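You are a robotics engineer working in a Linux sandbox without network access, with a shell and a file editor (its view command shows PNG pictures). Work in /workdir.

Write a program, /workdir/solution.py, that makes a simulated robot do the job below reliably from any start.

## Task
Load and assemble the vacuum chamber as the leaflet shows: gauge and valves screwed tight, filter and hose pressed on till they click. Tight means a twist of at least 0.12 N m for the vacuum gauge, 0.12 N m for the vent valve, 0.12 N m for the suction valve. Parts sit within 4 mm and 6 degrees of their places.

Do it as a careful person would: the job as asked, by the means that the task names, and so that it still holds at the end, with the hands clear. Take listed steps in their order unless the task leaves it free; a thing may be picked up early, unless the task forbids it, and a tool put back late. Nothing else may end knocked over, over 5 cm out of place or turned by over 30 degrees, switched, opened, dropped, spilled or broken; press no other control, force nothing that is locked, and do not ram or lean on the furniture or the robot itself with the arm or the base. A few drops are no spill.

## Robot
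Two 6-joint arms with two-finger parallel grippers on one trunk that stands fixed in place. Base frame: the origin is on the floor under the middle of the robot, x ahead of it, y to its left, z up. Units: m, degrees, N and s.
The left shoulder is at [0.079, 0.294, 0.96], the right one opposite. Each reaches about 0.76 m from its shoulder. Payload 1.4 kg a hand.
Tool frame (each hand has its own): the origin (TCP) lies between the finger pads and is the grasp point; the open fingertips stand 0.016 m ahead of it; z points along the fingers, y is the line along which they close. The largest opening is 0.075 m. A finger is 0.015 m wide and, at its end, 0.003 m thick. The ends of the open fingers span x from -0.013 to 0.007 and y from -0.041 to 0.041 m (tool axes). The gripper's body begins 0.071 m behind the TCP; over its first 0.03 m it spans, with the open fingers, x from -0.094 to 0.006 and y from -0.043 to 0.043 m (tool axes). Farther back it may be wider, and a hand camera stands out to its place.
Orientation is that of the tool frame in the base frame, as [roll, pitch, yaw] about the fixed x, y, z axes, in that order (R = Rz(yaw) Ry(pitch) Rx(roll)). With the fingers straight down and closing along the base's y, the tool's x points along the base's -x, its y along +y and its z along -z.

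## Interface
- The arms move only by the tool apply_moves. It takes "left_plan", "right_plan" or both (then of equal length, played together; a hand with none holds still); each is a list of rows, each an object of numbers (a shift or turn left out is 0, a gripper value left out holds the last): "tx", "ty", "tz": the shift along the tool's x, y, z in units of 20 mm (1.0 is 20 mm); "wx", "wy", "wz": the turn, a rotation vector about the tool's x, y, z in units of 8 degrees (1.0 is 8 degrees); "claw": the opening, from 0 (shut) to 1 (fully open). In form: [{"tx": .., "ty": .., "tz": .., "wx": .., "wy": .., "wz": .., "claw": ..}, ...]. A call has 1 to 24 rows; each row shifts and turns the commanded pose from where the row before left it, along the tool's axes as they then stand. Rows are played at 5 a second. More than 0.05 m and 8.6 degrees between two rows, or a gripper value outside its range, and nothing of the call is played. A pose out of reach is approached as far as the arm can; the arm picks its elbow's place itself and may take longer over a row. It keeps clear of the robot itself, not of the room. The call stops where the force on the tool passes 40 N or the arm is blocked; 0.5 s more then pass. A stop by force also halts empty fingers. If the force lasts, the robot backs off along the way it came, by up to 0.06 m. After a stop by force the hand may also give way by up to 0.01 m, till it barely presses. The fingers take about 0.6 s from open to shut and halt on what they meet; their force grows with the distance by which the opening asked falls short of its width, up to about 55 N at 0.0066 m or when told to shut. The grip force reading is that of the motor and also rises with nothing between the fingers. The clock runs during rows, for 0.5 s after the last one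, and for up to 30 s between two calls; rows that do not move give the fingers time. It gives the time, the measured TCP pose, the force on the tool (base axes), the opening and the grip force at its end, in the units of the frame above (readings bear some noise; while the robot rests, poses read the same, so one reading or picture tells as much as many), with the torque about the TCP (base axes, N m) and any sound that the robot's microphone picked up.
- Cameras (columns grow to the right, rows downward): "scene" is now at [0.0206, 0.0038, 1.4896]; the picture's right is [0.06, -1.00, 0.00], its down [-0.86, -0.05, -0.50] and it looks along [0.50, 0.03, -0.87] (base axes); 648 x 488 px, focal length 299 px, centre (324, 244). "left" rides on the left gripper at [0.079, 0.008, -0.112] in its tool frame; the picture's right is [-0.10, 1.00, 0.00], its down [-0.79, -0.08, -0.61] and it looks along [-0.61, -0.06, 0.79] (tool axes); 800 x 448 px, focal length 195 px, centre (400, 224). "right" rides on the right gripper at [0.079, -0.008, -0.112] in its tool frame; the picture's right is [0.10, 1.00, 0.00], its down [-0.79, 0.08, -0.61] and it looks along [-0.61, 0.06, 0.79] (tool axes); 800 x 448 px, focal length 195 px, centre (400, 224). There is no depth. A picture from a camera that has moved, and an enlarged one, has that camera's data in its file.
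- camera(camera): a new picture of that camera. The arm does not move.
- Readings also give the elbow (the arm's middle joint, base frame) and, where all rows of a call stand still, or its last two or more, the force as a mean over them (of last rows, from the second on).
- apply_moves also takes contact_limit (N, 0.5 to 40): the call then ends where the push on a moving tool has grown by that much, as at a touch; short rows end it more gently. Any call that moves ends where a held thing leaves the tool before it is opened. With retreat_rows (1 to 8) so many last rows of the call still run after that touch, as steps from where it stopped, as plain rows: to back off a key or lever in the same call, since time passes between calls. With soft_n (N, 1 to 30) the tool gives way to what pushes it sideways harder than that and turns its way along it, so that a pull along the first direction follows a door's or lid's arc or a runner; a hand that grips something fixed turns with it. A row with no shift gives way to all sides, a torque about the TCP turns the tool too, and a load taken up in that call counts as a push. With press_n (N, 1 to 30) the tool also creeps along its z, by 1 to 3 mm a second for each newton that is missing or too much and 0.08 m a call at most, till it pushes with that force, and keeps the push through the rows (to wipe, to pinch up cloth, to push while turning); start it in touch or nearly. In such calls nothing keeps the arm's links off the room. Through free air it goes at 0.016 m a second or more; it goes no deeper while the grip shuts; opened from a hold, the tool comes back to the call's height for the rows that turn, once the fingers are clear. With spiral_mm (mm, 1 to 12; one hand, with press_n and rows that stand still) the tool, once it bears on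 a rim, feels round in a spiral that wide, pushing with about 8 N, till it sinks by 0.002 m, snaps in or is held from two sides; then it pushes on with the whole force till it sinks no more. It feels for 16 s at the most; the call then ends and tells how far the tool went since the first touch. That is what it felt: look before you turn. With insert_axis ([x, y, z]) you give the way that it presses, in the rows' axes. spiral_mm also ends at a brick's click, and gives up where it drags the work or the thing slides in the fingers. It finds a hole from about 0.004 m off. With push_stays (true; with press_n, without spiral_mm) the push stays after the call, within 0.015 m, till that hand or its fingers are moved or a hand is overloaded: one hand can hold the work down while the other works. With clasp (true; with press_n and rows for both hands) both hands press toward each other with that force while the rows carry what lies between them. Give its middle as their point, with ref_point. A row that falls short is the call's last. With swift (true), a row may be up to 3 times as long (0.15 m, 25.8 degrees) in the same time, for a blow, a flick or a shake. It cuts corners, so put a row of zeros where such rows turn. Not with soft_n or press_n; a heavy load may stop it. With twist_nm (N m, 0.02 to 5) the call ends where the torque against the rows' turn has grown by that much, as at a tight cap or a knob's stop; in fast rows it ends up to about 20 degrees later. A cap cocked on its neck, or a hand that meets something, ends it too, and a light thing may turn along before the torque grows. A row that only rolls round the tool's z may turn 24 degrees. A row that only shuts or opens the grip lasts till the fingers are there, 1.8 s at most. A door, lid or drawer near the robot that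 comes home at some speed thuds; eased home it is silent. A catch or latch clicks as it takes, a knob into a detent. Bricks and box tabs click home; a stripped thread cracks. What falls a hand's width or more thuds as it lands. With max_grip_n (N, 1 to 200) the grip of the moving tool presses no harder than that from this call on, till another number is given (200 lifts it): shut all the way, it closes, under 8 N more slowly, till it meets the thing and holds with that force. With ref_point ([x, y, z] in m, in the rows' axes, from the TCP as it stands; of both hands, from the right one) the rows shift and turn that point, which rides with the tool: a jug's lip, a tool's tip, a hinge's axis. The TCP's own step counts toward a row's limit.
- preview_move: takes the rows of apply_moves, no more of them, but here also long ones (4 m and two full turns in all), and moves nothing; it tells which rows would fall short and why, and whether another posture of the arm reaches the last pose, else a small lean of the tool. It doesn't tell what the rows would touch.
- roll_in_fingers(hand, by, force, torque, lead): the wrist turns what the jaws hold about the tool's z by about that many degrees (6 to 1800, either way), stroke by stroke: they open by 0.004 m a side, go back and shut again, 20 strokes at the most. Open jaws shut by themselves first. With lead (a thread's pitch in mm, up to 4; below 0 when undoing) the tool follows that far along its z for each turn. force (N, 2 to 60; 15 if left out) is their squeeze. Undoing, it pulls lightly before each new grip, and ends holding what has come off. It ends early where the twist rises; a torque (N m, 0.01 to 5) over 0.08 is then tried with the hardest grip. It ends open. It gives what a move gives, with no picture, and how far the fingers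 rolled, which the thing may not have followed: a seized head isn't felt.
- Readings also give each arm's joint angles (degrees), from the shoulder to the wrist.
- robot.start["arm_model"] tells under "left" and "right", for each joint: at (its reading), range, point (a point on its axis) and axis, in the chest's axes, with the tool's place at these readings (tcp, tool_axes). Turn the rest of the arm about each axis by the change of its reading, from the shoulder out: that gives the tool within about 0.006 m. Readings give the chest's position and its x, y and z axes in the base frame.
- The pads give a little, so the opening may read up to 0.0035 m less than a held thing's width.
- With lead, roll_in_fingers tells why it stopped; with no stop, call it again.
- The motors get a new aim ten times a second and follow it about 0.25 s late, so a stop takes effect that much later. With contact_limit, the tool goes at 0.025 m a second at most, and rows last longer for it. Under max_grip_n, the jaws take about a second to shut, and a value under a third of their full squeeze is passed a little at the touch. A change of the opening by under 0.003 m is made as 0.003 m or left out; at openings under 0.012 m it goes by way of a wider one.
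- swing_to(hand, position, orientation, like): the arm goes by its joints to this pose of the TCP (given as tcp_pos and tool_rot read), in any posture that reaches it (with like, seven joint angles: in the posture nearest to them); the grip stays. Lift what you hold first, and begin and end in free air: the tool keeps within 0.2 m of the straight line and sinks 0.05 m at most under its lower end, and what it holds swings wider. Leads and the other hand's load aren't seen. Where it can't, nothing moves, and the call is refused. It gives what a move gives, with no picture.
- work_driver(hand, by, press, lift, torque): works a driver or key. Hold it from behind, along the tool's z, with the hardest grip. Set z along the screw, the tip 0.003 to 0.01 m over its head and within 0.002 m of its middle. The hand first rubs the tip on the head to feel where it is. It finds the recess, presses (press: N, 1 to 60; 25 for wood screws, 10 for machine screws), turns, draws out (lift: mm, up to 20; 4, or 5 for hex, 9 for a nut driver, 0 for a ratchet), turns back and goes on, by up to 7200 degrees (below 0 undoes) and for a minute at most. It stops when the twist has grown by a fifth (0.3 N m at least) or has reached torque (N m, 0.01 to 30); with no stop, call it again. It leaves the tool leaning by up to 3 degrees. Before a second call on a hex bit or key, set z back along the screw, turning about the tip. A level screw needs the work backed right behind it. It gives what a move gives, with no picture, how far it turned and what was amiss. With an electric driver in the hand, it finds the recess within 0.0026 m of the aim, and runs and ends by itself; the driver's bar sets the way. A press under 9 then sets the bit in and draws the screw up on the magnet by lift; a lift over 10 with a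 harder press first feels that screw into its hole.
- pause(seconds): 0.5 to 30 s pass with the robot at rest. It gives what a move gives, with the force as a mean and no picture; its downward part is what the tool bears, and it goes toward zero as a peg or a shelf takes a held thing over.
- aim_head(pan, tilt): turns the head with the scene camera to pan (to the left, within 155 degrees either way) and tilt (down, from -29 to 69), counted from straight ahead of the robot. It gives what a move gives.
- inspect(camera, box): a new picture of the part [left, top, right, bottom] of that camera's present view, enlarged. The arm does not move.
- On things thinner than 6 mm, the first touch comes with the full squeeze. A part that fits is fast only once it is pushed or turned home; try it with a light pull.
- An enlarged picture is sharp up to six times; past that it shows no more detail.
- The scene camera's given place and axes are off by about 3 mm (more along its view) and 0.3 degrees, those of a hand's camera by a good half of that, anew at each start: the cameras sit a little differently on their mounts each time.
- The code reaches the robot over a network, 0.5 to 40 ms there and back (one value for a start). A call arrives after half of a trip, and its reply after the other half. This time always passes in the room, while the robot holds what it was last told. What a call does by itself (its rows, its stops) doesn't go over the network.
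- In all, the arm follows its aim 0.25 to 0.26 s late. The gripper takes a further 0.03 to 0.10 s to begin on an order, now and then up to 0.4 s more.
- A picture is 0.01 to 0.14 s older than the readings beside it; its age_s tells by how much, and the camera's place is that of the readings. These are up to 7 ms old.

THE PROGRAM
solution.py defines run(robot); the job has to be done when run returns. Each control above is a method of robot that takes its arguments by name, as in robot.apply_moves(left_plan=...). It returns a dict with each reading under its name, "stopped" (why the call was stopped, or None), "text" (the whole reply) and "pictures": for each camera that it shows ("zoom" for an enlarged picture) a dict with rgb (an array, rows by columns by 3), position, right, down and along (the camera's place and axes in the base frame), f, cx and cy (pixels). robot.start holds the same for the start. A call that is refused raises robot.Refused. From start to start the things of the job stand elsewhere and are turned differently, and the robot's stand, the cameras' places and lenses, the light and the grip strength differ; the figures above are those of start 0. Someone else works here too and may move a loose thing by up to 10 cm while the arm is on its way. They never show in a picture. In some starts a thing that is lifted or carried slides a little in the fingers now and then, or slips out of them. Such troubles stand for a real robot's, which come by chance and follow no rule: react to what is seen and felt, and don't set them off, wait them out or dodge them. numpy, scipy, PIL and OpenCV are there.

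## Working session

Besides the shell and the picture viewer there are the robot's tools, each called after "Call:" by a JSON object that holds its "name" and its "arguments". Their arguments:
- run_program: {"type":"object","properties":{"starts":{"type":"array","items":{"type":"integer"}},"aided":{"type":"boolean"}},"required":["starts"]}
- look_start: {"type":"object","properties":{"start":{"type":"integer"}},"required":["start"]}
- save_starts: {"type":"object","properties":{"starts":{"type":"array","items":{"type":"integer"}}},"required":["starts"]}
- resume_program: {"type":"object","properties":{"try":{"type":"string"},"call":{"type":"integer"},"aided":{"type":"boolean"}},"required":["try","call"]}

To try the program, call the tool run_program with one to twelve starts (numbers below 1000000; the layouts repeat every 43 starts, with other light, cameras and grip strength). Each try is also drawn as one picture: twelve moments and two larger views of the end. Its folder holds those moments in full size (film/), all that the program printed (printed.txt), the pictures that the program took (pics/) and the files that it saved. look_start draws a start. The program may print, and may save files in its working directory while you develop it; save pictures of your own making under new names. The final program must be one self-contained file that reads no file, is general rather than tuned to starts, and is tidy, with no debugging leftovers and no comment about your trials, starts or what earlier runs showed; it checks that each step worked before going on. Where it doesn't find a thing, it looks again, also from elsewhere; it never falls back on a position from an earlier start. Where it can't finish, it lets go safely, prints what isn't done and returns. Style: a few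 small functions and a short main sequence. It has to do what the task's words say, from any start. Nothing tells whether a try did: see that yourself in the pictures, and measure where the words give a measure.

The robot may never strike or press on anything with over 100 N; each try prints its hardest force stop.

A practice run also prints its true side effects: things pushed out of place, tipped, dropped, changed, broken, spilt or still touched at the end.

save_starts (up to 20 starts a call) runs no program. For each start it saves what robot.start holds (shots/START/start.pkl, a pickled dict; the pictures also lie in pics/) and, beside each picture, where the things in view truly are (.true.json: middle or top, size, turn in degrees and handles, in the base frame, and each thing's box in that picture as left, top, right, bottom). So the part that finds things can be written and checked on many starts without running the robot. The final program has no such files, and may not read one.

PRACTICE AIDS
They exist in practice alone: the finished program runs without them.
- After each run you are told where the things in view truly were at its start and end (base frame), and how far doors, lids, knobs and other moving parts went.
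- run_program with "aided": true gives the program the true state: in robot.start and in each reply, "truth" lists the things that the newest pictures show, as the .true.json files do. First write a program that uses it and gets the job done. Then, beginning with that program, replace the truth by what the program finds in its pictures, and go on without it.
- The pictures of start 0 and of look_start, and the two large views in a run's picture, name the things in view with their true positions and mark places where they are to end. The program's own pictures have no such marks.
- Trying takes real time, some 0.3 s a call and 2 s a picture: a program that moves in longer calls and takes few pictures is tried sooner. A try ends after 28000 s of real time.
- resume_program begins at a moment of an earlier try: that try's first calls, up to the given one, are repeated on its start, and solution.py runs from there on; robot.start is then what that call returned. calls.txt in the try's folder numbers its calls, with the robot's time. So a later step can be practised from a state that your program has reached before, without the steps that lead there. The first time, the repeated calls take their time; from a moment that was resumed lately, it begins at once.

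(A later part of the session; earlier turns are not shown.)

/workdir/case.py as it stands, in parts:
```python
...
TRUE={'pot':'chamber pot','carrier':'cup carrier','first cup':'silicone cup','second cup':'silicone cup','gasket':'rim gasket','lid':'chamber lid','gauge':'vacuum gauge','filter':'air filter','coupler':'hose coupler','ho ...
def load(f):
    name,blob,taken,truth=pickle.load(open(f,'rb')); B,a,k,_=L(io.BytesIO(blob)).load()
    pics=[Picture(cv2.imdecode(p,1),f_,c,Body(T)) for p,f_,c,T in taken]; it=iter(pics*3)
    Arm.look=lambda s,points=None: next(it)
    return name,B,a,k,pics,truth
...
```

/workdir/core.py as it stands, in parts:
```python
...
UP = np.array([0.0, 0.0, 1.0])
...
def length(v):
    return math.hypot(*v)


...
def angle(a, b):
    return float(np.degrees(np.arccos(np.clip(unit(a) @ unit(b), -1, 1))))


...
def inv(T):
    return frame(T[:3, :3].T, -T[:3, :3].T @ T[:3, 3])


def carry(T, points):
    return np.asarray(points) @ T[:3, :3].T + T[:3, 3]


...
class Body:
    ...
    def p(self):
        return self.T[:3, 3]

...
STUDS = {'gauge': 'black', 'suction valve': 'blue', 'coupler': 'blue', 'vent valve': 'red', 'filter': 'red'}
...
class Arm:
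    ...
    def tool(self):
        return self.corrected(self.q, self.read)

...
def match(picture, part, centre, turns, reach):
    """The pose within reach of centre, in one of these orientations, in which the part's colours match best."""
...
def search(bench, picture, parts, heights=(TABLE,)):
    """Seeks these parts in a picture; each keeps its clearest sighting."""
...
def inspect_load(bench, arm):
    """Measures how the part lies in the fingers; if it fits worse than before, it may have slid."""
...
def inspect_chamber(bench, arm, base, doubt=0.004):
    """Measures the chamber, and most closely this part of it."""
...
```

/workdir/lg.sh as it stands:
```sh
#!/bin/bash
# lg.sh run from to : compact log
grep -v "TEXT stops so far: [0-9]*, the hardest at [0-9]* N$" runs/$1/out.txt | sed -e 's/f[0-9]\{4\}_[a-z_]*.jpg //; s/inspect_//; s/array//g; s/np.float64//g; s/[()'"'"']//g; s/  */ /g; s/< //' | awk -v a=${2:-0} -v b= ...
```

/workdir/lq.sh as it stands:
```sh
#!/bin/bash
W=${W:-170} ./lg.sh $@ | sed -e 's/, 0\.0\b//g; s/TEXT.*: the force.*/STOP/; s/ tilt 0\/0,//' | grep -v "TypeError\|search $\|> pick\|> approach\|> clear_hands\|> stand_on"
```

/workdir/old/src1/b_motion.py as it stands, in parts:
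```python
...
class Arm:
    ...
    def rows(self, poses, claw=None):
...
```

View /workdir/v/m.jpg

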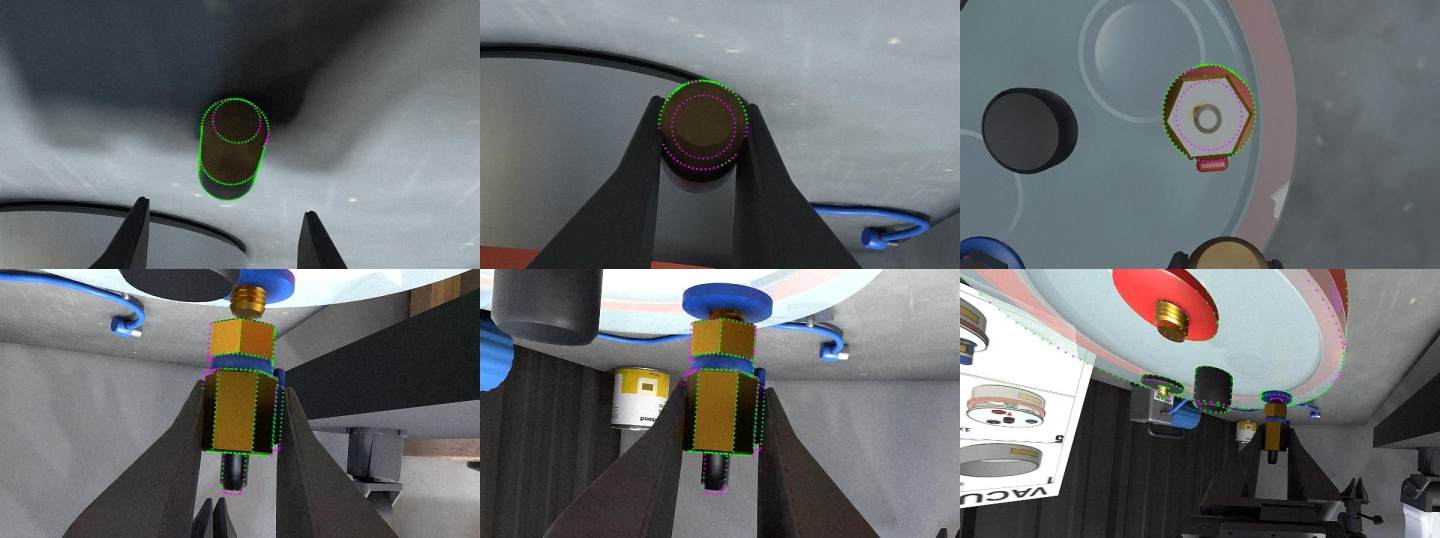

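```bash
cd /workdir && cat > st1.py <<'E'
import re,glob,sys
import numpy as np
for f in sorted(glob.glob('runs/03[2-5]_start*/out.txt')):
    L=open(f).read().split('\n'); rows=[]; cur=None
    for l in L:
        m=re.match(r'\[(\d+) (\d+)s\]',l)
        if not m: continue
        n=int(m.group(1))
        a=re.search(r'< approach (\S+(?: valve)?) .*pitch (-?\d+) yaw.*hold (\[.*\]) -> (\w+) \[(.*)\] pitch (-?\d+)',l)
        if a: last=a
        if '> line_up' in l and 'lid' in l and (cur is None or cur['done']):
            cur=dict(n=n,name=last.group(1),pitch=int(last.group(6)),pp=int(last.group(2)),loads=[],ch=[],tries=0,done=False,t0=int(m.group(2)),out='',w=0); rows.append(cur)
        if cur and not cur['done']:
            if '> line_up' in l: cur['tries']+=1
            b=re.search(r"< inspect_load.*\[([\d.]+)\]', '\[(.*?)\] tilt (\d+)/(\d+)', 'w ([\d.]+)",l)
            if b: cur['loads'].append((float(b.group(1)),np.array(b.group(2).split(),float),int(b.group(3)),int(b.group(4)))); cur['w']=b.group(5)
            c=re.search(r"< inspect_chamber.*', '\[(.*?)\] tilt.*rel \[(.*?)\]",l)
            if c: cur['ch'].append((np.array(c.group(1).split(),float),np.array(c.group(2).split(),float)))
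            if 'TROUBLE' in l: cur['out']=l.split('TROUBLE in ')[1][:50]; cur['done']=True; cur['t']=int(m.group(2))-cur['t0']
            if '> tighten' in l or '> push_home' in l: cur['done']=True; cur['t']=int(m.group(2))-cur['t0']; cur['out']='ok'
        elif cur and cur['out']=='ok':
            if 'TROUBLE' in l: cur['out']='then '+l.split('TROUBLE in ')[1][:50]
            if 'DONE' in l: cur['out']='DONE'
    for r in rows:
        if not r['loads'] or not r['ch']: continue
        s,e,te,tt=r['loads'][-1]
        print(f.split('/')[1][1:].replace('_start',':'),r['n'],r['name'][:4],'%+d'%r['pitch'],'x%d'%r['tries'],'%ds'%r.get('t',-1),'w',r['w'],'s%.2f'%s,'tilt %d/%d'%(te,tt),(e-r['ch'][-1][0])[:2].round(0),r['ch'][-1][1].round(0),r['out'])
E
python st1.py | sed 's/  */ /g; s/\.\([] ]\)/\1/g' | sort -k3,3 -k4,4n | cut -c1-120
```

```text
35:10 991 coup -70 x1 26s w 20.9 s0.85 tilt 1/2 [-8 1] [-49 -28 64] ok
32:14 696 coup -60 x1 26s w 20.7 s0.81 tilt 2/2 [ 5 -5] [-49 -28 64] then approach no hand can take the filter toward it
32:25 673 coup -60 x1 27s w 20.9 s0.82 tilt 1/2 [ 4 -5] [-49 -28 65] then inspect_part the coupler is not where it was
34:14 725 coup -60 x1 23s w 20.7 s0.80 tilt 2/1 [ 6 -4] [-49 -28 65] DONE
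34:25 696 coup -60 x1 25s w 20.8 s0.84 tilt 1/1 [ 4 -6] [-49 -29 66] then inspect_part the coupler is not where it was
34:5 861 coup -60 x1 37s w 20.7 s0.79 tilt 1/1 [ 3 -7] [-49 -27 65] then inspect_part the coupler is not where it was
34:7 801 coup -60 x1 37s w 20.7 s0.57 tilt 1/1 [-1 -6] [-49 -28 64] DONE
35:10 943 coup -60 x1 26s w 20.5 s0.84 tilt 1/2 [-6 6] [-49 -28 65] then inspect_part the coupler is not where it was
34:3 736 coup -50 x3 55s w 21.0 s0.68 tilt 6/12 [ 0 -6] [-46 -32 60] inspect_chamber the lid is not where it was
32:25 731 coup +30 x1 41s w 20.8 s0.84 tilt 0/0 [-1 -8] [-48 -28 65] then inspect_part the coupler is not where it was
34:25 843 coup +50 x1 40s w 20.3 s0.77 tilt 0/1 [0 8] [-49 -28 65] DONE
34:3 700 filt -60 x1 32s w 16.5 s0.68 tilt 2/0 [ 1 -1] [ 50 -28 61] DONE
35:10 909 filt -60 x1 31s w 16.7 s0.82 tilt 1/1 [-0 2] [ 48 -29 64] DONE
32:14 646 filt -50 x1 37s w 16.8 s0.69 tilt 3/4 [-0 0] [ 48 -28 64] then approach the left arm was stopped: stopped in r
34:14 652 filt -50 x2 108s w 16.8 s0.63 tilt 6/9 [2 1] [ 48 -27 64] DONE
34:25 758 filt -50 x1 53s w 16.9 s0.65 tilt 2/2 [1 0] [ 48 -28 63] DONE
34:5 759 filt -50 x5 120s w 16.8 s0.58 tilt 0/1 [ 0 -1] [ 48 -29 88] stand_on the filter does not find its place on the
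34:5 911 filt -50 x1 33s w 16.8 s0.61 tilt 2/1 [-0 0] [ 49 -28 70] DONE
35:6 779 filt -50 x5 291s w 16.8 s0.79 tilt 3/57 [ 80 -57] [ 50 -26 89] stand_on the filter does not find its place on t
34:7 769 filt +50 x1 27s w 16.1 s0.81 tilt 1/1 [ 0 -1] [ 49 -28 64] DONE
35:2 516 gaug -60 x1 20s w 46.4 s0.81 tilt 0/1 [-1 0] [-2 55 34] line_up a pose is out of the right arm's reach
35:2 551 gaug -60 x1 21s w 46.4 s0.74 tilt 11/10 [-1 1] [-11 81 18] line_up a pose is out of the right arm's reach
35:2 587 gaug -60 x1 30s w 46.4 s0.83 tilt 0/1 [0 1] [-1 58 34] line_up a pose is out of the right arm's reach
35:2 628 gaug -60 x2 76s w 46.4 s0.82 tilt 0/1 [ 1 -0] [ 1 54 34] stand_on a pose is out of the right arm's reach
35:2 718 gaug -50 x1 48s w 47.3 s0.78 tilt 12/7 [-2 -1] [ 1 55 32] inspect_chamber the lid is not where it was
35:15 514 gaug -40 x1 21s w 46.4 s0.76 tilt 4/4 [ 144 -161] [-4 66 31] line_up a pose is out of the right arm's reach
35:6 224 gaug -40 x1 47s w 46.7 s0.80 tilt 1/4 [1 0] [-0 56 34] stand_on a pose is out of the right arm's reach
34:7 636 gaug -30 x2 47s w 46.5 s0.88 tilt 1/0 [1 0] [-1 57 24] DONE
35:2 474 gaug -30 x1 32s w 46.4 s0.71 tilt 16/12 [0 2] [-22 105 9] line_up a pose is out of the right arm's reach
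32:14 231 gaug +10 x1 36s w 46.5 s0.73 tilt 1/0 [ 0 -0] [ 0 56 25] DONE
32:20 197 gaug +10 x1 45s w 46.4 s0.69 tilt 1/0 [0 0] [ 0 56 25] DONE
32:21 304 gaug +40 x1 48s w 46.7 s0.55 tilt 1/0 [ 0 -0] [-1 56 25] then wind a pose is out of the left arm's reach
32:25 253 gaug +30 x1 32s w 46.5 s0.72 tilt 0/0 [0 0] [-0 56 26] DONE
34:13 228 gaug +30 x1 40s w 46.4 s0.73 tilt 0/0 [ 0 -0] [-0 57 25] DONE
34:14 214 gaug +10 x1 40s w 46.2 s0.73 tilt 0/0 [-0 -0] [ 0 56 25] DONE
34:25 249 gaug +30 x1 29s w 46.4 s0.71 tilt 1/0 [ 0 -0] [-0 56 26] DONE
34:3 235 gaug +20 x1 23s w 46.5 s0.70 tilt 1/0 [ 1 -0] [ 0 57 25] DONE
34:5 272 gaug +20 x1 43s w 46.4 s0.69 tilt 0/0 [0 1] [-0 56 25] DONE
35:1 267 gaug +30 x1 48s w 46.2 s0.76 tilt 0/0 [ 0 -0] [ 1 56 26] then tighten the gauge has left its stud
35:10 250 gaug +10 x1 24s w 46.4 s0.68 tilt 1/0 [-0 0] [ 0 56 26] DONE
35:26 232 gaug +20 x1 31s w 46.5 s0.72 tilt 1/0 [-0 1] [-2 56 29] DONE
35:6 512 gaug +10 x1 24s w 46.7 s0.67 tilt 0/0 [ 1 -0] [-0 56 24] DONE
35:64 211 gaug +40 x1 37s w 46.2 s0.55 tilt 1/0 [ 0 -1] [-0 57 24] DONE
35:6 273 suct -70 x1 42s w 25.8 s0.62 tilt 1/0 [-1 0] [-49 -28 28] DONE
32:20 531 suct -60 x1 35s w 25.6 s0.57 tilt 1/0 [ 0 -2] [-47 -28 24] DONE
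35:64 532 suct -60 x1 23s w 20.0 s0.61 tilt 0/0 [-1 0] [-48 -28 25] stand_on a pose is out of the right arm's reach
32:14 365 suct -50 x1 35s w 25.8 s0.66 tilt 3/0 [-1 -1] [-48 -29 22] DONE
32:21 361 suct -50 x1 52s w 26.0 s0.60 tilt 1/0 [ 0 -0] [-48 -28 22] DONE
34:13 403 suct -50 x1 31s w 25.8 s0.66 tilt 2/0 [-1 -2] [-47 -28 20] DONE
34:14 348 suct -50 x1 37s w 25.8 s0.67 tilt 2/0 [ 0 -1] [-49 -29 25] DONE
34:20 267 suct -50 x2 113s w 20.5 s0.66 tilt 12/12 [3 2] [-48 -31 30] stand_on a pose is out of the right arm's reach
34:25 428 suct -50 x1 44s w 25.7 s0.64 tilt 2/0 [-1 -1] [-48 -28 21] DONE
34:3 377 suct -50 x1 36s w 25.8 s0.61 tilt 2/0 [ 0 -0] [-48 -28 25] DONE
34:5 401 suct -50 x2 84s w 20.3 s0.66 tilt 3/0 [2 0] [-48 -27 21] DONE
34:7 351 suct -50 x1 39s w 26.0 s0.64 tilt 2/0 [-1 -1] [-48 -28 22] DONE
35:1 348 suct -50 x1 39s w 25.9 s0.70 tilt 2/0 [ 1 -0] [-49 -28 25] DONE
35:10 577 suct -50 x1 36s w 25.8 s0.70 tilt 2/0 [-0 -2] [-48 -28 22] DONE
35:19 264 suct -50 x1 58s w 25.8 s0.70 tilt 3/0 [-0 -1] [-48 -28 23] DONE
35:2 238 suct -50 x1 39s w 25.9 s0.55 tilt 2/0 [-0 0] [-49 -29 23] DONE
35:26 385 suct -50 x1 45s w 25.8 s0.68 tilt 1/2 [-2 1] [-48 -27 28] then sits the suction valve is not seen in its place
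35:26 700 suct -50 x1 30s w 25.6 s0.68 tilt 2/0 [ 0 -2] [-47 -27 20] then inspect_chamber the lid is not where it was
35:64 360 suct -50 x1 28s w 25.9 s0.50 tilt 1/6 [-1 0] [-49 -28 27] then sits the suction valve is not seen in its place
32:25 418 suct +30 x1 32s w 21.5 s0.58 tilt 1/0 [ 1 -2] [-48 -28 26] DONE
35:15 213 suct +50 x2 45s w 26.1 s0.73 tilt 4/3 [ 2 -1] [-46 -29 28] inspect_chamber the lid is not where it was
35:26 889 suct +10 x1 43s w 20.5 s0.68 tilt 2/0 [ 0 -0] [-48 -27 25] ok
34:5 556 vent -60 x1 36s w 25.7 s0.65 tilt 1/0 [0 1] [ 47 -27 24] DONE
35:1 508 vent -60 x5 146s w 25.9 s0.44 tilt 1/10 [ 0 -2] [ 49 -29 32] stand_on the vent valve does not find its place on
35:10 773 vent -60 x1 32s w 23.2 s0.70 tilt 2/0 [-2 0] [ 48 -30 26] DONE
35:19 394 vent -60 x1 51s w 25.8 s0.59 tilt 2/0 [-1 1] [ 49 -28 23] DONE
32:14 496 vent -50 x1 48s w 25.8 s0.71 tilt 1/0 [ 0 -1] [ 48 -28 24] DONE
32:20 386 vent -50 x5 166s w 20.5 s0.53 tilt 0/12 [ 1 -1] [ 48 -28 35] stand_on the vent valve does not find its place o
32:21 511 vent -50 x1 30s w 26.0 s0.71 tilt 1/0 [ 0 -0] [ 49 -28 26] DONE
32:25 529 vent -50 x1 39s w 25.9 s0.72 tilt 1/0 [-0 2] [ 48 -28 23] DONE
34:13 542 vent -50 x1 38s w 25.8 s0.54 tilt 3/0 [ 0 -0] [ 49 -27 26] then tighten the vent valve does not stand on its s
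34:14 500 vent -50 x1 30s w 25.8 s0.68 tilt 1/0 [0 0] [ 48 -28 25] DONE
34:20 431 vent -50 x1 23s w 25.2 s0.58 tilt 1/2 [ 2 10] [ 48 -28 35] inspect_chamber the lid is not where it was
34:25 549 vent -50 x1 35s w 25.8 s0.69 tilt 1/0 [0 0] [ 48 -28 23] DONE
34:3 557 vent -50 x1 39s w 25.8 s0.67 tilt 1/0 [0 1] [ 48 -28 23] DONE
34:7 476 vent -50 x1 33s w 22.8 s0.68 tilt 0/0 [0 0] [ 49 -28 24] DONE
35:15 263 vent -50 x5 92s w 25.8 s0.73 tilt 0/1 [ 145 -162] [ 48 -28 34] stand_on the vent valve does not find its place
35:15 410 vent -50 x5 104s w 25.8 s0.74 tilt 0/1 [ 145 -159] [ 49 -28 33] stand_on the vent valve does not find its plac
35:2 357 vent -50 x1 36s w 25.7 s0.68 tilt 1/0 [-1 1] [ 49 -28 25] DONE
35:26 437 vent -50 x4 104s w 20.3 s0.61 tilt 13/11 [-4 -4] [ 42 -35 29] inspect_chamber the lid is not where it was
35:6 643 vent -50 x1 36s w 21.5 s0.70 tilt 1/0 [1 0] [ 48 -28 24] DONE
35:64 424 vent -50 x1 28s w 25.5 s0.66 tilt 1/0 [-1 0] [ 48 -29 25] DONE
34:20 353 vent -40 x1 16s w 26.3 s0.54 tilt 1/4 [ 2 12] [ 53 -23 54] inspect_chamber the lid is not where it was
34:13 593 vent +10 x1 66s w 24.7 s0.63 tilt 1/1 [ -7 -13] [ 48 -29 33] inspect_chamber the lid is not where it was
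```

```bash
cd /workdir && cat case.py c5.py c6.py; python - <<'E'
import pickle,glob
f=sorted(glob.glob('/workdir/runs/035_start1/case_05*inspect_load.pkl'))[2]
n,c,t,truth=pickle.load(open(f,'rb')); print(f,[x for x in truth if 'valve' in x['name']])
E
ls runs/03[2-5]*/case*inspect_load.pkl | cut -d/ -f2 | uniq -c | tr '\n' ' '
```

```text
"""replays saved look calls offline"""
import sys,io,pickle,glob; sys.path.insert(0,'/workdir/src')
import core,dev; from core import *
G=vars(core)
class L(pickle.Unpickler):
    def persistent_load(s,n): return G.get(n)
TRUE={'pot':'chamber pot','carrier':'cup carrier','first cup':'silicone cup','second cup':'silicone cup','gasket':'rim gasket','lid':'chamber lid','gauge':'vacuum gauge','filter':'air filter','coupler':'hose coupler','holder':'fittings holder'}
def load(f):
    name,blob,taken,truth=pickle.load(open(f,'rb')); B,a,k,_=L(io.BytesIO(blob)).load()
    pics=[Picture(cv2.imdecode(p,1),f_,c,Body(T)) for p,f_,c,T in taken]; it=iter(pics*3)
    Arm.look=lambda s,points=None: next(it)
    return name,B,a,k,pics,truth
def err(p,truth):
    t=min([t for t in truth if t['name']==TRUE.get(p.name,p.name)],key=lambda t:length(t['centre']-p.middle)); return ((p.middle-t['centre'])*1000).round(1)
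def overlay(pic,B,parts): return dev.draw(pic,[Outline(pic,b,B.blockers()) for b in parts],gain=min(2.5,110/np.median(pic.rgb)))
from case import *
import os
ims=[]
def crop(pic,B,p):
    im=overlay(pic,B,[p]); s=im.shape[1]/pic.size[0]; c=pic.project(p.middle)*s; r=p.radius*1.25*pic.scale(p.middle)*s
    return cv2.warpAffine(im,np.array([[130/r,0,130-130/r*c[0]],[0,130/r,130-130/r*c[1]]]),(260,260),flags=cv2.INTER_AREA)
def go(files):
  for f in files:
    name,B,a,k,pics,truth=load(f); arm=a[1]; p=a[2] if name=='inspect_part' else arm.load
    try: getattr(core,name)(*a,**k); r='ok'
    except Trouble as e: r='TROUBLE'
    t=[t for t in truth if t['name']==TRUE.get(p.name,p.name)]
    tag='%s %s %s'%(f.split('/')[1][2:].replace('_start','/'),f.split('_')[-3],name[8:])
    print(tag,r,'sharp %.2f'%p.sharp,'tilt %.0f/%s'%(angle(p.axis,UP),t[0]['tilt'] if t else '?'))
    im=crop(pics[0],B,p); cv2.putText(im,tag+' %.2f'%p.sharp,(2,12),0,0.4,(0,255,255)); ims.append(im)
  ims.extend([ims[0]*0]*(-len(ims)%5)); cv2.imwrite('v/m.jpg',np.vstack([np.hstack(ims[i:i+5]) for i in range(0,len(ims),5)]))
def cases(pattern,part):
    return [f for f in sorted(glob.glob('runs/'+pattern)) for g in [glob.glob(f.replace('case_','f').rsplit('_inspect',1)[0]+'_*'+part+'.jpg')] if g]
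if __name__=='__main__': go(cases(sys.argv[1],sys.argv[2])[slice(*eval(sys.argv[3] if len(sys.argv)>3 else '(20,)'))])
from c5 import *
import time
def ev_of(pic,p,bl):
    o=Outline(pic.reduced(p.middle,6000),p,bl); return (o.agreement()-0.3)*o.weight.sum()
def glob_fit(pic,p,T,bl):
    p.T=T; keyed=len(p.spins)>1
    p.T=shifted(p.T,best_shift(pic,[p],bl,np.zeros(3),0.004)[0])
    fit([pic],[p],{p:spread(3,5*keyed,2,2)},bl,(1.5,))
    if keyed and not p.level: spin_to_fit(pic,p,bl,45)
    fit([pic],[p],{p:spread(3,5*keyed,2,2)},bl,(1.2,0.8,0.5))
    return p.T
if __name__=='__main__':
  name,B,a,k,pics,truth=load(sys.argv[1]); arm=a[1]; p=arm.load; bl=B.blockers(p); held=arm.held; pic=pics[0]
  t=[t for t in truth if t['name']==TRUE.get(p.name,p.name)][0]; print(t['tilt'],p.sharp)
  res=[]
  def note(tag,T):
    o=Outline(pic.reduced(p.middle,6000),p,bl); ev=ev_of(pic,p,bl)
    res.append((ev,'%s ev %.0f n %.0f sharp %.2f fine %.2f tilt %.0f spin %.0f %s'%(tag,ev,o.weight.sum(),agreement(pic,p,bl),o.agreement(),angle(p.axis,UP),bearing((inv(arm.tool@held)@T)[:3,0]),(inv(arm.tool)@T)[:3,3].round(4)*1000),T))
  t0=time.process_time()
  for tilt in (-28,-21,-14,-7,0,7,14,21,28):
    note('G%d'%tilt,glob_fit(pic,p,arm.tool@frame(turn([0,1,0],tilt))@held,bl))
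  print(time.process_time()-t0)
  res.sort(key=lambda r:-r[0]); ims=[]
  for r in res[:5]: print(r[1]); p.T=r[2]; ims.append(crop(pic,B,p))
  cv2.imwrite('v/m.jpg',np.hstack(ims[:5]))
/workdir/runs/035_start1/case_0515_inspect_load.pkl [{'name': 'vent valve', 'centre': [0.465, -0.023, 0.883], 'size': [0.024, 0.026, 0.054], 'yaw': -104.0, 'tilt': 1, 'foot_top_z': [0.856, 0.91]}, {'name': 'suction valve', 'centre': [0.473, 0.074, 0.87], 'size': [0.024, 0.026, 0.054], 'yaw': 123.0, 'tilt': 0, 'foot_top_z': [0.843, 0.897]}]
     21 032_start13      59 032_start14      54 032_start20      38 032_start21      63 032_start23      47 032_start25      54 034_start13      59 034_start14      48 034_start20      21 034_start21      57 034_start25      78 034_start3      76 034_start5      64 034_start7      65 035_start1      55 035_start10      64 035_start15      36 035_start19      64 035_start2      78 035_start26      19 035_start31      71 035_start6      48 035_start64 
```

```bash
cd /workdir && cat > seq.py <<'E'
"""in-hand sequences from saved cases"""
from case import *
import os
def sequences():
    if os.path.exists('v/seqs.pkl'): return pickle.load(open('v/seqs.pkl','rb'))
    out=[]
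    for run in sorted(glob.glob('runs/03[2-9]_start*')):
        last=None
        for f in sorted(glob.glob(run+'/case_*inspect_load.pkl')):
            name,blob,taken,truth=pickle.load(open(f,'rb')); B,a,k,_=L(io.BytesIO(blob)).load(); arm=a[1]; p=arm.load
            key=(p.name,arm.hand,p.origin.tobytes())
            t=[t for t in truth if t['name']==TRUE.get(p.name,p.name)]
            if key!=last: out.append([]); last=key
            out[-1].append(dict(f=f,name=p.name,tool=arm.tool,held=arm.held,t=t and min(t,key=lambda t:length(t['centre']-arm.tool[:3,3])),w=arm.width,pivot=p.pivot,sharp=p.sharp))
    pickle.dump(out,open('v/seqs.pkl','wb')); return out
if __name__=='__main__':
    for s in sequences():
        if s[0]['name'] not in STUDS or not all(e['t'] for e in s): continue
        h=s[0]['held']; row=[]
        for e in s:
            T=e['tool']@h; d=carry(inv(e['tool']),e['t']['centre'])-carry(h,e['pivot'])
            row.append((angle(T[:3,2],UP),e['t']['tilt'],d*1000,e['w']*1000))
        if max(abs(r[0]-r[1]) for r in row)>4.5:
            print(s[0]['f'][6:].replace('_start',':').replace('/case_',' ')[:12],s[0]['name'][:4],' '.join('%.0f/%d'%r[:2] for r in row[:14]),'w',row[0][3].round(1),row[-1][3].round(1))
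    print(len([s for s in sequences() if s[0]['name'] in STUDS]))
E
python seq.py
```

```text
Traceback (most recent call last):
  File "/workdir/seq.py", line 17, in <module>
    for s in sequences():
             ~~~~~~~~~^^
  File "/workdir/seq.py", line 14, in sequences
    out[-1].append(dict(f=f,name=p.name,tool=arm.tool,held=arm.held,t=t and min(t,key=lambda t:length(t['centre']-arm.tool[:3,3])),w=arm.width,pivot=p.pivot,sharp=p.sharp))
                                                                                                                                                                   ^^^^^^^
AttributeError: 'Part' object has no attribute 'sharp'. Did you mean: 'shape'?
```

```bash
cd /workdir && sed -i "s/sharp=p.sharp/sharp=getattr(p,'sharp',0)/" seq.py && python seq.py
```

```text
Traceback (most recent call last):
  File "/workdir/seq.py", line 24, in <module>
    print(s[0]['f'][6:].replace('_start',':').replace('/case_',' ')[:12],s[0]['name'][:4],' '.join('%.0f/%d'%r[:2] for r in row[:14]),'w',row[0][3].round(1),row[-1][3].round(1))
                                                                                                                                          ^^^^^^^^^^^^^^^
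AttributeError: 'float' object has no attribute 'round'
```

```bash
cd /workdir && sed -i "s/row\[0\]\[3\].round(1),row\[-1\]\[3\].round(1)/round(row[0][3],1),round(row[-1][3],1)/" seq.py && python seq.py
```

```text
32:14 0829_i filt 2/17 12/13 w 16.8 17.1
32:14 0882_i filt 4/19 2/15 w 17.1 16.8
32:20 0336_i vent 76/41 w 20.2 20.2
34:13 0593_i vent 4/13 8/1 8/0 8/1 7/0 9/1 w 25.5 24.7
34:13 0655_i vent 22/5 8/22 w 20.5 20.5
34:20 0353_i vent 70/79 1/9 9/4 w 26.3 26.3
34:3 0540_in vent 97/91 94/89 w 26.1 26.1
35:1 0326_in suct 115/90 116/92 w 20.5 20.5
35:1 0629_in gaug 3/6 5/23 w 46.4 47.0
35:2 0718_in gaug 68/68 1/1 4/4 4/5 18/7 w 46.4 47.3
35:2 0773_in gaug 15/6 7/33 w 45.6 45.6
35:26 0437_i vent 89/91 2/2 1/1 1/1 1/0 13/13 10/10 10/10 8/8 10/10 6/5 1/1 1/1 2/0 w 25.8 20.3
35:64 0630_i suct 6/13 6/2 w 20.7 20.4
152
```

```bash
cd /workdir && cat > seq2.py <<'E'
from seq import *
E={}
for s in sequences():
    if not all(e['t'] for e in s): continue
    h=s[0]['held']; row=[]
    for e in s:
        T=e['tool']@h; d=carry(inv(e['tool']),e['t']['centre'])-carry(h,e['pivot'])
        row.append((angle(T[:3,2],UP),e['t']['tilt'],d*1000,e['w']*1000))
    E.setdefault(s[0]['name'],[]).append(max(abs(r[0]-r[1]) for r in row))
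    d=np.array([r[2] for r in row]); j=np.linalg.norm(np.diff(d,axis=0),axis=1)
    if len(j) and j[1:].max(initial=0)>5.5 or len(j) and j[0]>8:
        k=np.argmax(j*np.r_[0.7,np.ones(len(j)-1)])
        print(s[k+1]['f'][6:].replace('_start',':').replace('/case_',' ')[:10],s[0]['name'][:4],k,len(s),(d[k+1]-d[k]).round(),'world',(s[k+1]['tool'][:3,:3]@(d[k+1]-d[k])).round(),'tilt %.0f/%d -> %.0f/%d'%(*row[k][:2],*row[k+1][:2]),'w %.1f %.1f'%(row[k][3],row[k+1][3]))
for k,v in E.items(): print(k,len(v),np.percentile(v,[50,75,90,100]).round(1))
E
python seq2.py | sed 's/  */ /g; s/\.\([] ]\)/\1/g'
```

```text
32:14 0158 gask 0 4 [ 9 1 -1] world [ 4 8 -1] tilt 1/0 -> 1/1 w 12.6 12.6
32:14 0189 lid 0 4 [-6 -3 -5] world [-5 -2 7] tilt 3/3 -> 2/2 w 24.3 24.3
32:14 0368 suct 0 5 [-8 -7 -4] world [ 6 10 -3] tilt 90/90 -> 1/1 w 25.8 25.8
32:14 0480 vent 0 2 [ 7 -10 1] world [ 3 12 -0] tilt 92/91 -> 91/90 w 26.1 26.1
32:14 0499 vent 0 6 [-3 -8 -3] world [-9 2 0] tilt 90/91 -> 1/1 w 25.8 25.8
32:14 0649 filt 0 5 [-8 -9 1] world [-8 6 -6] tilt 93/93 -> 2/2 w 16.8 16.8
32:14 0832 filt 0 2 [15 -4 -1] world [ 9 13 -0] tilt 2/17 -> 12/13 w 16.8 17.1
32:20 0042 carr 0 4 [ 6 -9 2] world [-8 8 -2] tilt 0/0 -> 0/1 w 14.8 14.8
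32:20 0070 firs 0 4 [-8 5 -2] world [-5 8 2] tilt 0/1 -> 1/0 w 42.8 43.2
32:20 0099 seco 0 4 [ 1 -14 -4] world [-14 1 4] tilt 1/0 -> 1/1 w 44.3 44.3
32:20 0138 gask 0 4 [1 5 8] world [-0 5 -8] tilt 1/0 -> 2/4 w 11.5 11.5
32:20 0509 suct 0 2 [-9 2 2] world [-6 7 0] tilt 121/121 -> 94/93 w 20.5 20.5
32:20 0534 suct 0 5 [-13 3 -4] world [-1 11 -9] tilt 90/90 -> 1/1 w 25.9 25.9
32:21 0180 firs 0 3 [-11 -0 -1] world [ 1 11 -1] tilt 1/0 -> 0/2 w 42.3 42.3
32:21 0205 seco 0 3 [ 9 1 -6] world [ 2 11 1] tilt 2/0 -> 1/1 w 43.5 43.5
32:21 0364 suct 0 6 [-11 -8 -6] world [10 10 -4] tilt 89/90 -> 1/2 w 26.0 26.0
32:21 0514 vent 0 4 [ -4 -10 3] world [-5 9 -5] tilt 91/90 -> 1/0 w 26.0 26.0
32:23 0608 lid 0 4 [12 2 -2] world [-11 -4 -4] tilt 2/2 -> 4/4 w 24.4 24.4
32:23 0654 gaug 0 2 [-11 -12 2] world [ -7 -13 -8] tilt 179/179 -> 105/106 w 46.5 46.5
32:25 0733 coup 0 5 [-9 5 2] world [-4 -4 -9] tilt 90/90 -> 2/1 w 20.9 20.8
34:13 0406 suct 0 5 [-11 -3 -2] world [ 5 7 -7] tilt 91/90 -> 2/2 w 25.8 25.8
34:14 0482 vent 0 2 [-1 -8 -2] world [5 6 2] tilt 91/91 -> 92/91 w 25.8 25.8
34:14 0503 vent 0 5 [ -4 -10 -1] world [-6 8 -2] tilt 90/90 -> 1/0 w 26.1 25.8
34:14 0655 filt 0 13 [ -3 -10 1] world [-4 9 -3] tilt 93/93 -> 1/1 w 16.8 16.8
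34:20 0042 carr 0 6 [ 6 -10 3] world [-8 8 -3] tilt 0/0 -> 1/0 w 14.8 14.8
34:20 0079 firs 0 5 [-8 6 0] world [-6 8 -0] tilt 0/0 -> 0/0 w 42.8 42.8
34:20 0115 seco 0 4 [ -0 -13 -5] world [-13 0 4] tilt 1/1 -> 1/0 w 43.6 43.6
34:20 0150 gask 0 4 [ 4 -5 7] world [-5 2 -8] tilt 1/1 -> 1/3 w 11.5 11.5
34:20 0270 suct 0 10 [-2 -7 5] world [-7 -1 -4] tilt 90/90 -> 1/2 w 25.9 25.9
34:20 0473 gaug 0 2 [-7 0 11] world [ 0 2 -13] tilt 68/67 -> 2/2 w 46.4 46.4
34:21 0089 firs 0 2 [ 0 4 -7] world [-3 3 7] tilt 1/1 -> 0/0 w 42.8 42.8
34:21 0139 firs 0 4 [ 1 -8 2] world [ 7 -3 -3] tilt 1/0 -> 2/2 w 43.2 43.2
34:21 0187 seco 0 4 [10 -2 -6] world [-1 12 2] tilt 1/1 -> 0/1 w 42.0 42.0
34:3 0069_ firs 0 4 [5 8 0] world [-8 -6 -0] tilt 0/0 -> 0/0 w 42.6 42.6
34:3 0186_ lid 0 5 [ 8 5 14] world [ -5 -6 -15] tilt 1/1 -> 2/1 w 24.3 24.3
34:3 0380_ suct 0 7 [-4 -6 -8] world [8 6 2] tilt 91/91 -> 6/6 w 26.1 26.1
34:3 0703_ filt 0 5 [-5 6 2] world [-3 -6 -5] tilt 93/93 -> 1/1 w 16.5 16.5
34:3 0739_ coup 0 11 [-10 8 3] world [ 1 -9 -9] tilt 91/90 -> 9/10 w 21.0 21.0
34:3 0807_ coup 0 2 [-11 6 4] world [ 2 -6 -11] tilt 91/90 -> 2/2 w 20.7 21.0
34:3 0840_ coup 0 2 [-11 7 3] world [ 2 -8 -11] tilt 91/90 -> 2/2 w 20.7 20.7
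34:3 0871_ coup 0 2 [-10 6 2] world [ 1 -7 -10] tilt 91/90 -> 2/2 w 20.7 21.0
34:3 0902_ coup 0 2 [-10 8 2] world [ 2 -9 -9] tilt 91/90 -> 2/3 w 20.7 20.7
34:3 0933_ coup 0 2 [-10 8 1] world [ 2 -9 -9] tilt 91/89 -> 2/2 w 20.7 20.7
34:3 0964_ coup 0 2 [-9 9 1] world [ 3 -9 -8] tilt 91/90 -> 1/2 w 20.7 20.7
34:5 0041_ carr 0 4 [-8 4 -4] world [8 1 5] tilt 1/1 -> 2/2 w 14.8 14.8
34:5 0404_ suct 0 10 [-5 -9 1] world [-5 8 -5] tilt 90/90 -> 2/1 w 25.7 25.7
34:5 0559_ vent 0 5 [-1 9 -4] world [ 9 -4 1] tilt 90/90 -> 1/1 w 25.7 25.7
34:5 0761_ filt 0 18 [-2 6 7] world [-0 -6 -6] tilt 92/92 -> 1/0 w 16.8 16.8
34:5 0914_ filt 0 5 [-4 7 1] world [ 7 -2 -4] tilt 93/92 -> 1/2 w 16.8 16.8
34:7 0092_ firs 0 5 [11 -6 -0] world [-6 10 -0] tilt 1/2 -> 2/1 w 43.2 43.2
34:7 0122_ seco 0 4 [-11 2 -2] world [ 0 11 2] tilt 0/0 -> 1/1 w 41.9 41.9
34:7 0267_ lid 0 3 [-2 10 -1] world [ 3 10 1] tilt 2/2 -> 1/1 w 24.4 24.4
34:7 0332_ suct 0 2 [-8 -3 2] world [-1 8 -2] tilt 91/91 -> 91/91 w 26.0 26.0
34:7 0354_ suct 0 6 [-9 -1 -0] world [ 1 6 -6] tilt 91/91 -> 2/2 w 26.0 26.0
34:7 0479_ vent 0 5 [ -4 -10 1] world [ 2 10 -3] tilt 91/90 -> 3/3 w 22.8 22.8
34:7 0639_ gaug 0 9 [-8 5 -1] world [-4 8 -3] tilt 66/68 -> 2/2 w 46.5 46.5
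35:1 0177_ gask 0 5 [1 9 2] world [-4 8 -2] tilt 1/1 -> 2/3 w 12.2 12.2
35:1 0249_ gaug 0 2 [-10 -3 1] world [-4 -7 -7] tilt 72/72 -> 2/2 w 46.4 46.4
35:1 0287_ gaug 3 5 [-4 -3 2] world [-2 -5 0] tilt 0/0 -> 0/0 w 46.2 46.2
35:1 0350_ suct 0 5 [-8 -2 -3] world [-6 5 -4] tilt 90/91 -> 1/2 w 25.9 25.9
35:1 0492_ vent 0 2 [-5 13 -1] world [-13 2 3] tilt 124/124 -> 105/104 w 21.9 21.9
35:1 0631_ gaug 0 2 [ -7 -6 -12] world [-2 -6 14] tilt 3/6 -> 5/23 w 46.4 47.0
35:10 0776 vent 0 5 [10 3 -2] world [3 3 9] tilt 88/90 -> 1/1 w 23.2 23.2
35:10 0946 coup 0 4 [-7 3 -1] world [-0 6 -5] tilt 89/90 -> 1/2 w 20.5 20.5
35:15 0128 gask 0 4 [9 1 2] world [-3 8 -4] tilt 1/1 -> 1/1 w 11.9 11.9
35:15 0215 suct 0 6 [ 7 -3 2] world [ 4 -2 -7] tilt 90/92 -> 0/2 w 26.1 26.1
35:15 0363 gaug 0 2 [-7 -5 2] world [6 5 3] tilt 179/179 -> 106/104 w 46.4 46.4
35:15 0516 gaug 0 3 [-8 3 3] world [ 4 -4 -7] tilt 68/68 -> 2/2 w 46.4 46.4
35:19 0267 suct 0 6 [-9 2 -5] world [ 0 10 -3] tilt 90/91 -> 1/1 w 25.8 25.8
35:2 0148_ lid 0 3 [ 6 -6 -1] world [-8 -0 1] tilt 0/0 -> 1/1 w 24.0 24.0
35:2 0240_ suct 0 5 [ -4 -3 -12] world [8 8 5] tilt 90/91 -> 1/0 w 25.9 25.9
35:2 0360_ vent 0 5 [ 1 -9 5] world [-9 5 -2] tilt 90/91 -> 1/1 w 25.9 25.9
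35:2 0720_ gaug 0 5 [-11 -3 -6] world [ 8 10 -4] tilt 68/68 -> 1/1 w 46.4 46.4
35:2 0777_ gaug 0 2 [10 2 -5] world [0 8 8] tilt 15/6 -> 7/33 w 45.6 45.6
35:26 0388 suct 0 5 [-9 4 4] world [ -4 -1 -10] tilt 90/90 -> 2/1 w 25.8 25.8
35:26 0497 vent 13 16 [ 4 -2 4] world [ 5 -1 -1] tilt 2/0 -> 17/2 w 25.6 20.1
35:26 0703 suct 0 5 [-7 4 5] world [-2 -3 -9] tilt 90/91 -> 1/1 w 25.8 25.8
35:31 0124 carr 0 4 [-8 3 -5] world [-0 5 8] tilt 1/2 -> 2/1 w 14.9 14.9
35:6 0277_ suct 0 5 [-10 -4 2] world [ 1 4 -10] tilt 92/91 -> 1/0 w 26.1 26.1
35:6 0646_ vent 0 5 [ 5 5 -3] world [5 1 6] tilt 90/90 -> 2/2 w 21.5 21.5
35:64 0363 suct 0 5 [-11 -3 -7] world [ 6 11 -4] tilt 89/90 -> 6/6 w 25.9 25.9
carrier 24 [0.6 0.9 1.2 1.7]
first cup 34 [0.8 1.1 1.6 4.2]
second cup 37 [0.7 0.9 1.3 2.8]
gasket 32 [0.6 0.9 1.6 2.2]
lid 31 [0.8 1.4 1.8 7.5]
gauge 34 [ 0.8 1.3 3.9 26 ]
suction valve 40 [ 1.5 2.1 2.6 24.6]
vent valve 35 [ 1.1 1.8 9.2 35.5]
filter 17 [ 1.5 1.9 7.5 15.1]
coupler 26 [0.9 1.3 1.7 2.9]
```

```bash
cd /workdir && W=180 ./lq.sh 035_start10 899 1013 | grep -v "load right\|load left\|chamber"; W=150 ./lq.sh 035_start10 123 205 | grep -v "load right\|load left\|chamber"
```

```text
[899 1683s] DONE vent valve
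[899 1683s] STATE 899 filter
[903 1696s] part right filter [0.85], [ 0.2 -2.9 1.7] tilt 94/92
[903 1696s] approach filter right [ 533. -447. 761.] pitch 34 yaw -72 cost 3.8 open 25 hold [-10.3 1.5 13. ] -> right [ 322. -141. 907.] pitch -60 yaw 140
[905 1701s] part right filter [0.87], [-0.7 -1.3 1.4] tilt 93/92
[909 1705s] > line_up right lid
[926 1736s] > push_home right lid
[927 1738s] press 3 off [0. 1.2 1.5] deg 0.9 F [-2.2, -0.4, 5.8] w 16.7 None
[928 1739s] press 7 off [-0. 0.3 -0.3] deg 0.5 F [0.6, 0.1, 9.1] w 16.7 None
[929 1739s] TEXT heard: snap
[929 1739s] press 11 off [-0.6 -0.2 -1.7] deg 0.7 F [-2.8, 1.2, 15.1] w 16.7 None
[932 1744s] > true_up lid
[932 1744s] DONE filter
[932 1744s] STATE 932 coupler
[936 1756s] part left coupler [0.73], [ 7. -0.8 -0.6] tilt 89/90
[936 1756s] approach coupler left [254. 343. 758.] pitch 29 yaw -78 cost 2.5 open 46 hold [-0.1 -7.8 11. ] -> left [336. -40. 902.] pitch -60 yaw 57
[939 1764s] part left coupler [0.73], [ 6.8 0.2 -0.6] tilt 89/90
[943 1769s] > line_up left lid
[957 1795s] > push_home left lid
[958 1797s] press 3 off [-0.3 0.9 1.5] deg 0.6 F [-3.4, 1.7, 4.4] w 20.5 None
[959 1797s] press 7 off [-0. 1.8 -1.4] deg 1.0 F [-0.8, 1.0, 10.2] w 20.5 None
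[960 1798s] press 11 off [-1.4 0.8 -2.5] deg 0.8 F [4.4, -1.1, 14.3] w 20.9 None
[961 1799s] press 15 off [-0.7 2.3 -5. ] deg 1.1 F [0.5, -2.0, 20.6] w 20.9 None
[962 1800s] press 19 off [-3.2 1.9 -6.7] deg 1.8 F [5.8, -3.0, 23.1] w 20.9 None
[963 1801s] press 23 off [-2.4 3.3 -9.5] deg 1.9 F [2.6, -2.8, 29.4] w 20.9 None
[964 1803s] TEXT stops so far: 1 | stopped in row 3 left hand: the arm was blocked hand on something outside; the commanded pose is now the measured one
[965 1803s] TEXT stops so far: 1
[965 1803s] press 27 off [-0.3 0.6 3.4] deg 2.9 F [-1.0, 0.2, -0.2] w 20.5 stopped in row 3 left hand: the arm was blocked hand on something outside; the commanded pose is now the 
[966 1804s] TEXT stops so far: 1
[967 1805s] TEXT stops so far: 1
[968 1807s] TEXT stops so far: 1
[968 1807s] > take_hold coupler
[969 1814s] TEXT heard: thud | stops so far: 1
[970 1814s] TROUBLE in part the coupler is not where it was
[970 1814s] part left coupler [0.14], [46.5 27.3 57.9] tilt 3/91
[970 1814s] TROUBLE in approach the coupler is not where it was
[970 1814s] TROUBLE in take_hold the coupler is not where it was
[971 1821s] TEXT stops so far: 1
[972 1822s] TEXT stops so far: 1
[981 1822s] search coupler 0.60 [-5. 3.4 3.8] tilt 86/91
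[981 1822s] survey pump ? leaf 20 pot 11 hold 7 coup 6
[981 1822s] STATE 981 coupler
[982 1850s] TEXT stops so far: 1
[983 1852s] TEXT stops so far: 1
[984 1852s] part left coupler [0.84], [-1. -3.4 -2.1] tilt 89/91
[984 1852s] approach coupler left [284. -78. 862.] pitch 19 yaw 27 cost 2.2 open 46 hold [-5.8 -8. 13.6] -> left [338. -42. 909.] pitch -70 yaw 51
[985 1860s] TEXT stops so far: 1
[986 1863s] TEXT stops so far: 1
[987 1863s] part left coupler [0.83], [-1.1 -2.8 -2.8] tilt 90/91
[988 1866s] TEXT stops so far: 1
[989 1867s] TEXT stops so far: 1
[990 1868s] TEXT stops so far: 1
[991 1868s] > line_up left lid
[992 1873s] TEXT stops so far: 1
[995 1878s] TEXT stops so far: 1
[996 1881s] TEXT stops so far: 1
[999 1886s] TEXT stops so far: 1
[1000 1889s] TEXT stops so far: 1
[1003 1893s] TEXT stops so far: 1
[1004 1894s] TEXT stops so far: 1
[1005 1894s] TEXT stops so far: 1
[1007 1894s] > push_home left lid
[1008 1896s] TEXT stops so far: 1
[1008 1896s] press 3 off [-0.8 0.4 0.2] deg 0.4 F [-3.8, 1.1, 5.3] w 20.9 None
[1009 1897s] TEXT stops so far: 1
[1009 1897s] press 7 off [-0.1 1.1 -1.8] deg 0.7 F [1.0, -0.1, 9.5] w 20.9 None
[1010 1898s] TEXT stops so far: 1
[1010 1898s] press 11 off [-1.7 0.3 -3.4] deg 1.3 F [3.7, -1.0, 14.9] w 20.9 None
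[1011 1898s] TEXT stops so far: 1
[1011 1898s] press 15 off [-1.8 1.2 -4.9] deg 1.5 F [3.1, -1.5, 19.1] w 20.9 None
[1012 1899s] TEXT heard: snap | stops so far: 1
[1012 1899s] press 19 off [-2.7 2.3 -8.6] deg 1.5 F [1.6, -3.1, 23.2] w 20.9 None
[1013 1901s] TEXT stops so far: 1
[1013 1901s] CAP
[1013 1901s] cpu 578
[123 287s] search suction valve 0.37 [-5.1 0.7 3.9] tilt 98/91
[123 287s] search vent valve 0.34 [ 2.7 7.1 -0.1] tilt 91/90
[123 287s] survey gask 6 pump ? leaf 9 lid 6 pot 2 hold 7 gaug 6 suct 5 vent 7 filt 6 coup 10
[123 287s] STATE 123 gasket
[123 287s] > draw_out gasket
[126 324s] part left gasket [0.75], [ 5.8 -4.2 0.5] tilt 0/0
[128 330s] part left gasket [0.75], [ 2.3 -2.9 0.8] tilt 0/0
[128 330s] approach gasket left [470. 198. 757.] pitch 0 yaw -0 cost 1.6 open 37 hold [-0. 80. 17.] -> left [291. 196. 757.] pitch 0 yaw -0
[130 335s] part left gasket [0.75], [ 1.2 -4.7 0.8] tilt 0/0
[132 342s] TROUBLE in pick the fingers missed the gasket
[132 342s] TROUBLE in draw_out the fingers missed the gasket
[145 350s] search suction valve 0.37 [-5.1 0.8 3.7] tilt 97/91
[145 350s] search vent valve 0.35 [ 2.7 7.2 -0. ] tilt 91/90
[145 350s] survey gask 5 pump ? leaf 9 lid 6 pot 2 hold 7 gaug 6 suct 5 vent 7 filt 6 coup 10
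[145 350s] STATE 145 gasket
[145 350s] > draw_out gasket
[147 385s] part left gasket [0.77], [ 1.1 -4.5 0.6] tilt 0/0
[147 385s] approach gasket left [508. 185. 758.] pitch 0 yaw -30 cost 1.6 open 37 hold [40. 69.3 17. ] -> left [365. 146. 757.] pitch 0 yaw -30
[149 390s] part left gasket [0.76], [ 2.5 -3.2 1. ] tilt 0/0
[168 408s] search suction valve 0.37 [-5.1 1. 4. ] tilt 98/91
[168 408s] search vent valve 0.35 [ 2.7 7.1 -0. ] tilt 91/90
[168 408s] survey gask 6 pump ? leaf 9 lid 6 pot 2 hold 7 gaug 6 suct 5 vent 7 filt 6 coup 11
[170 442s] part left gasket [0.83], [ 1.3 -5.3 1.2] tilt 0/0
[170 442s] approach gasket left [391. 130. 760.] pitch 10 yaw -45 cost 1.7 open 37 hold [55.5 57.7 18.9] -> left [370. -13. 836.] pitch 10 yaw -7
[172 448s] part left gasket [0.81], [ 1.3 -4.9 1.1] tilt 0/0
[176 453s] > line_up left pot
[205 512s] sits left gasket pot True, [0.43], [ 1.3 -6.9 5.3] [0.7, 0.2, 0. ]
[205 512s] DONE gasket
[205 512s] STATE 205 lid
```

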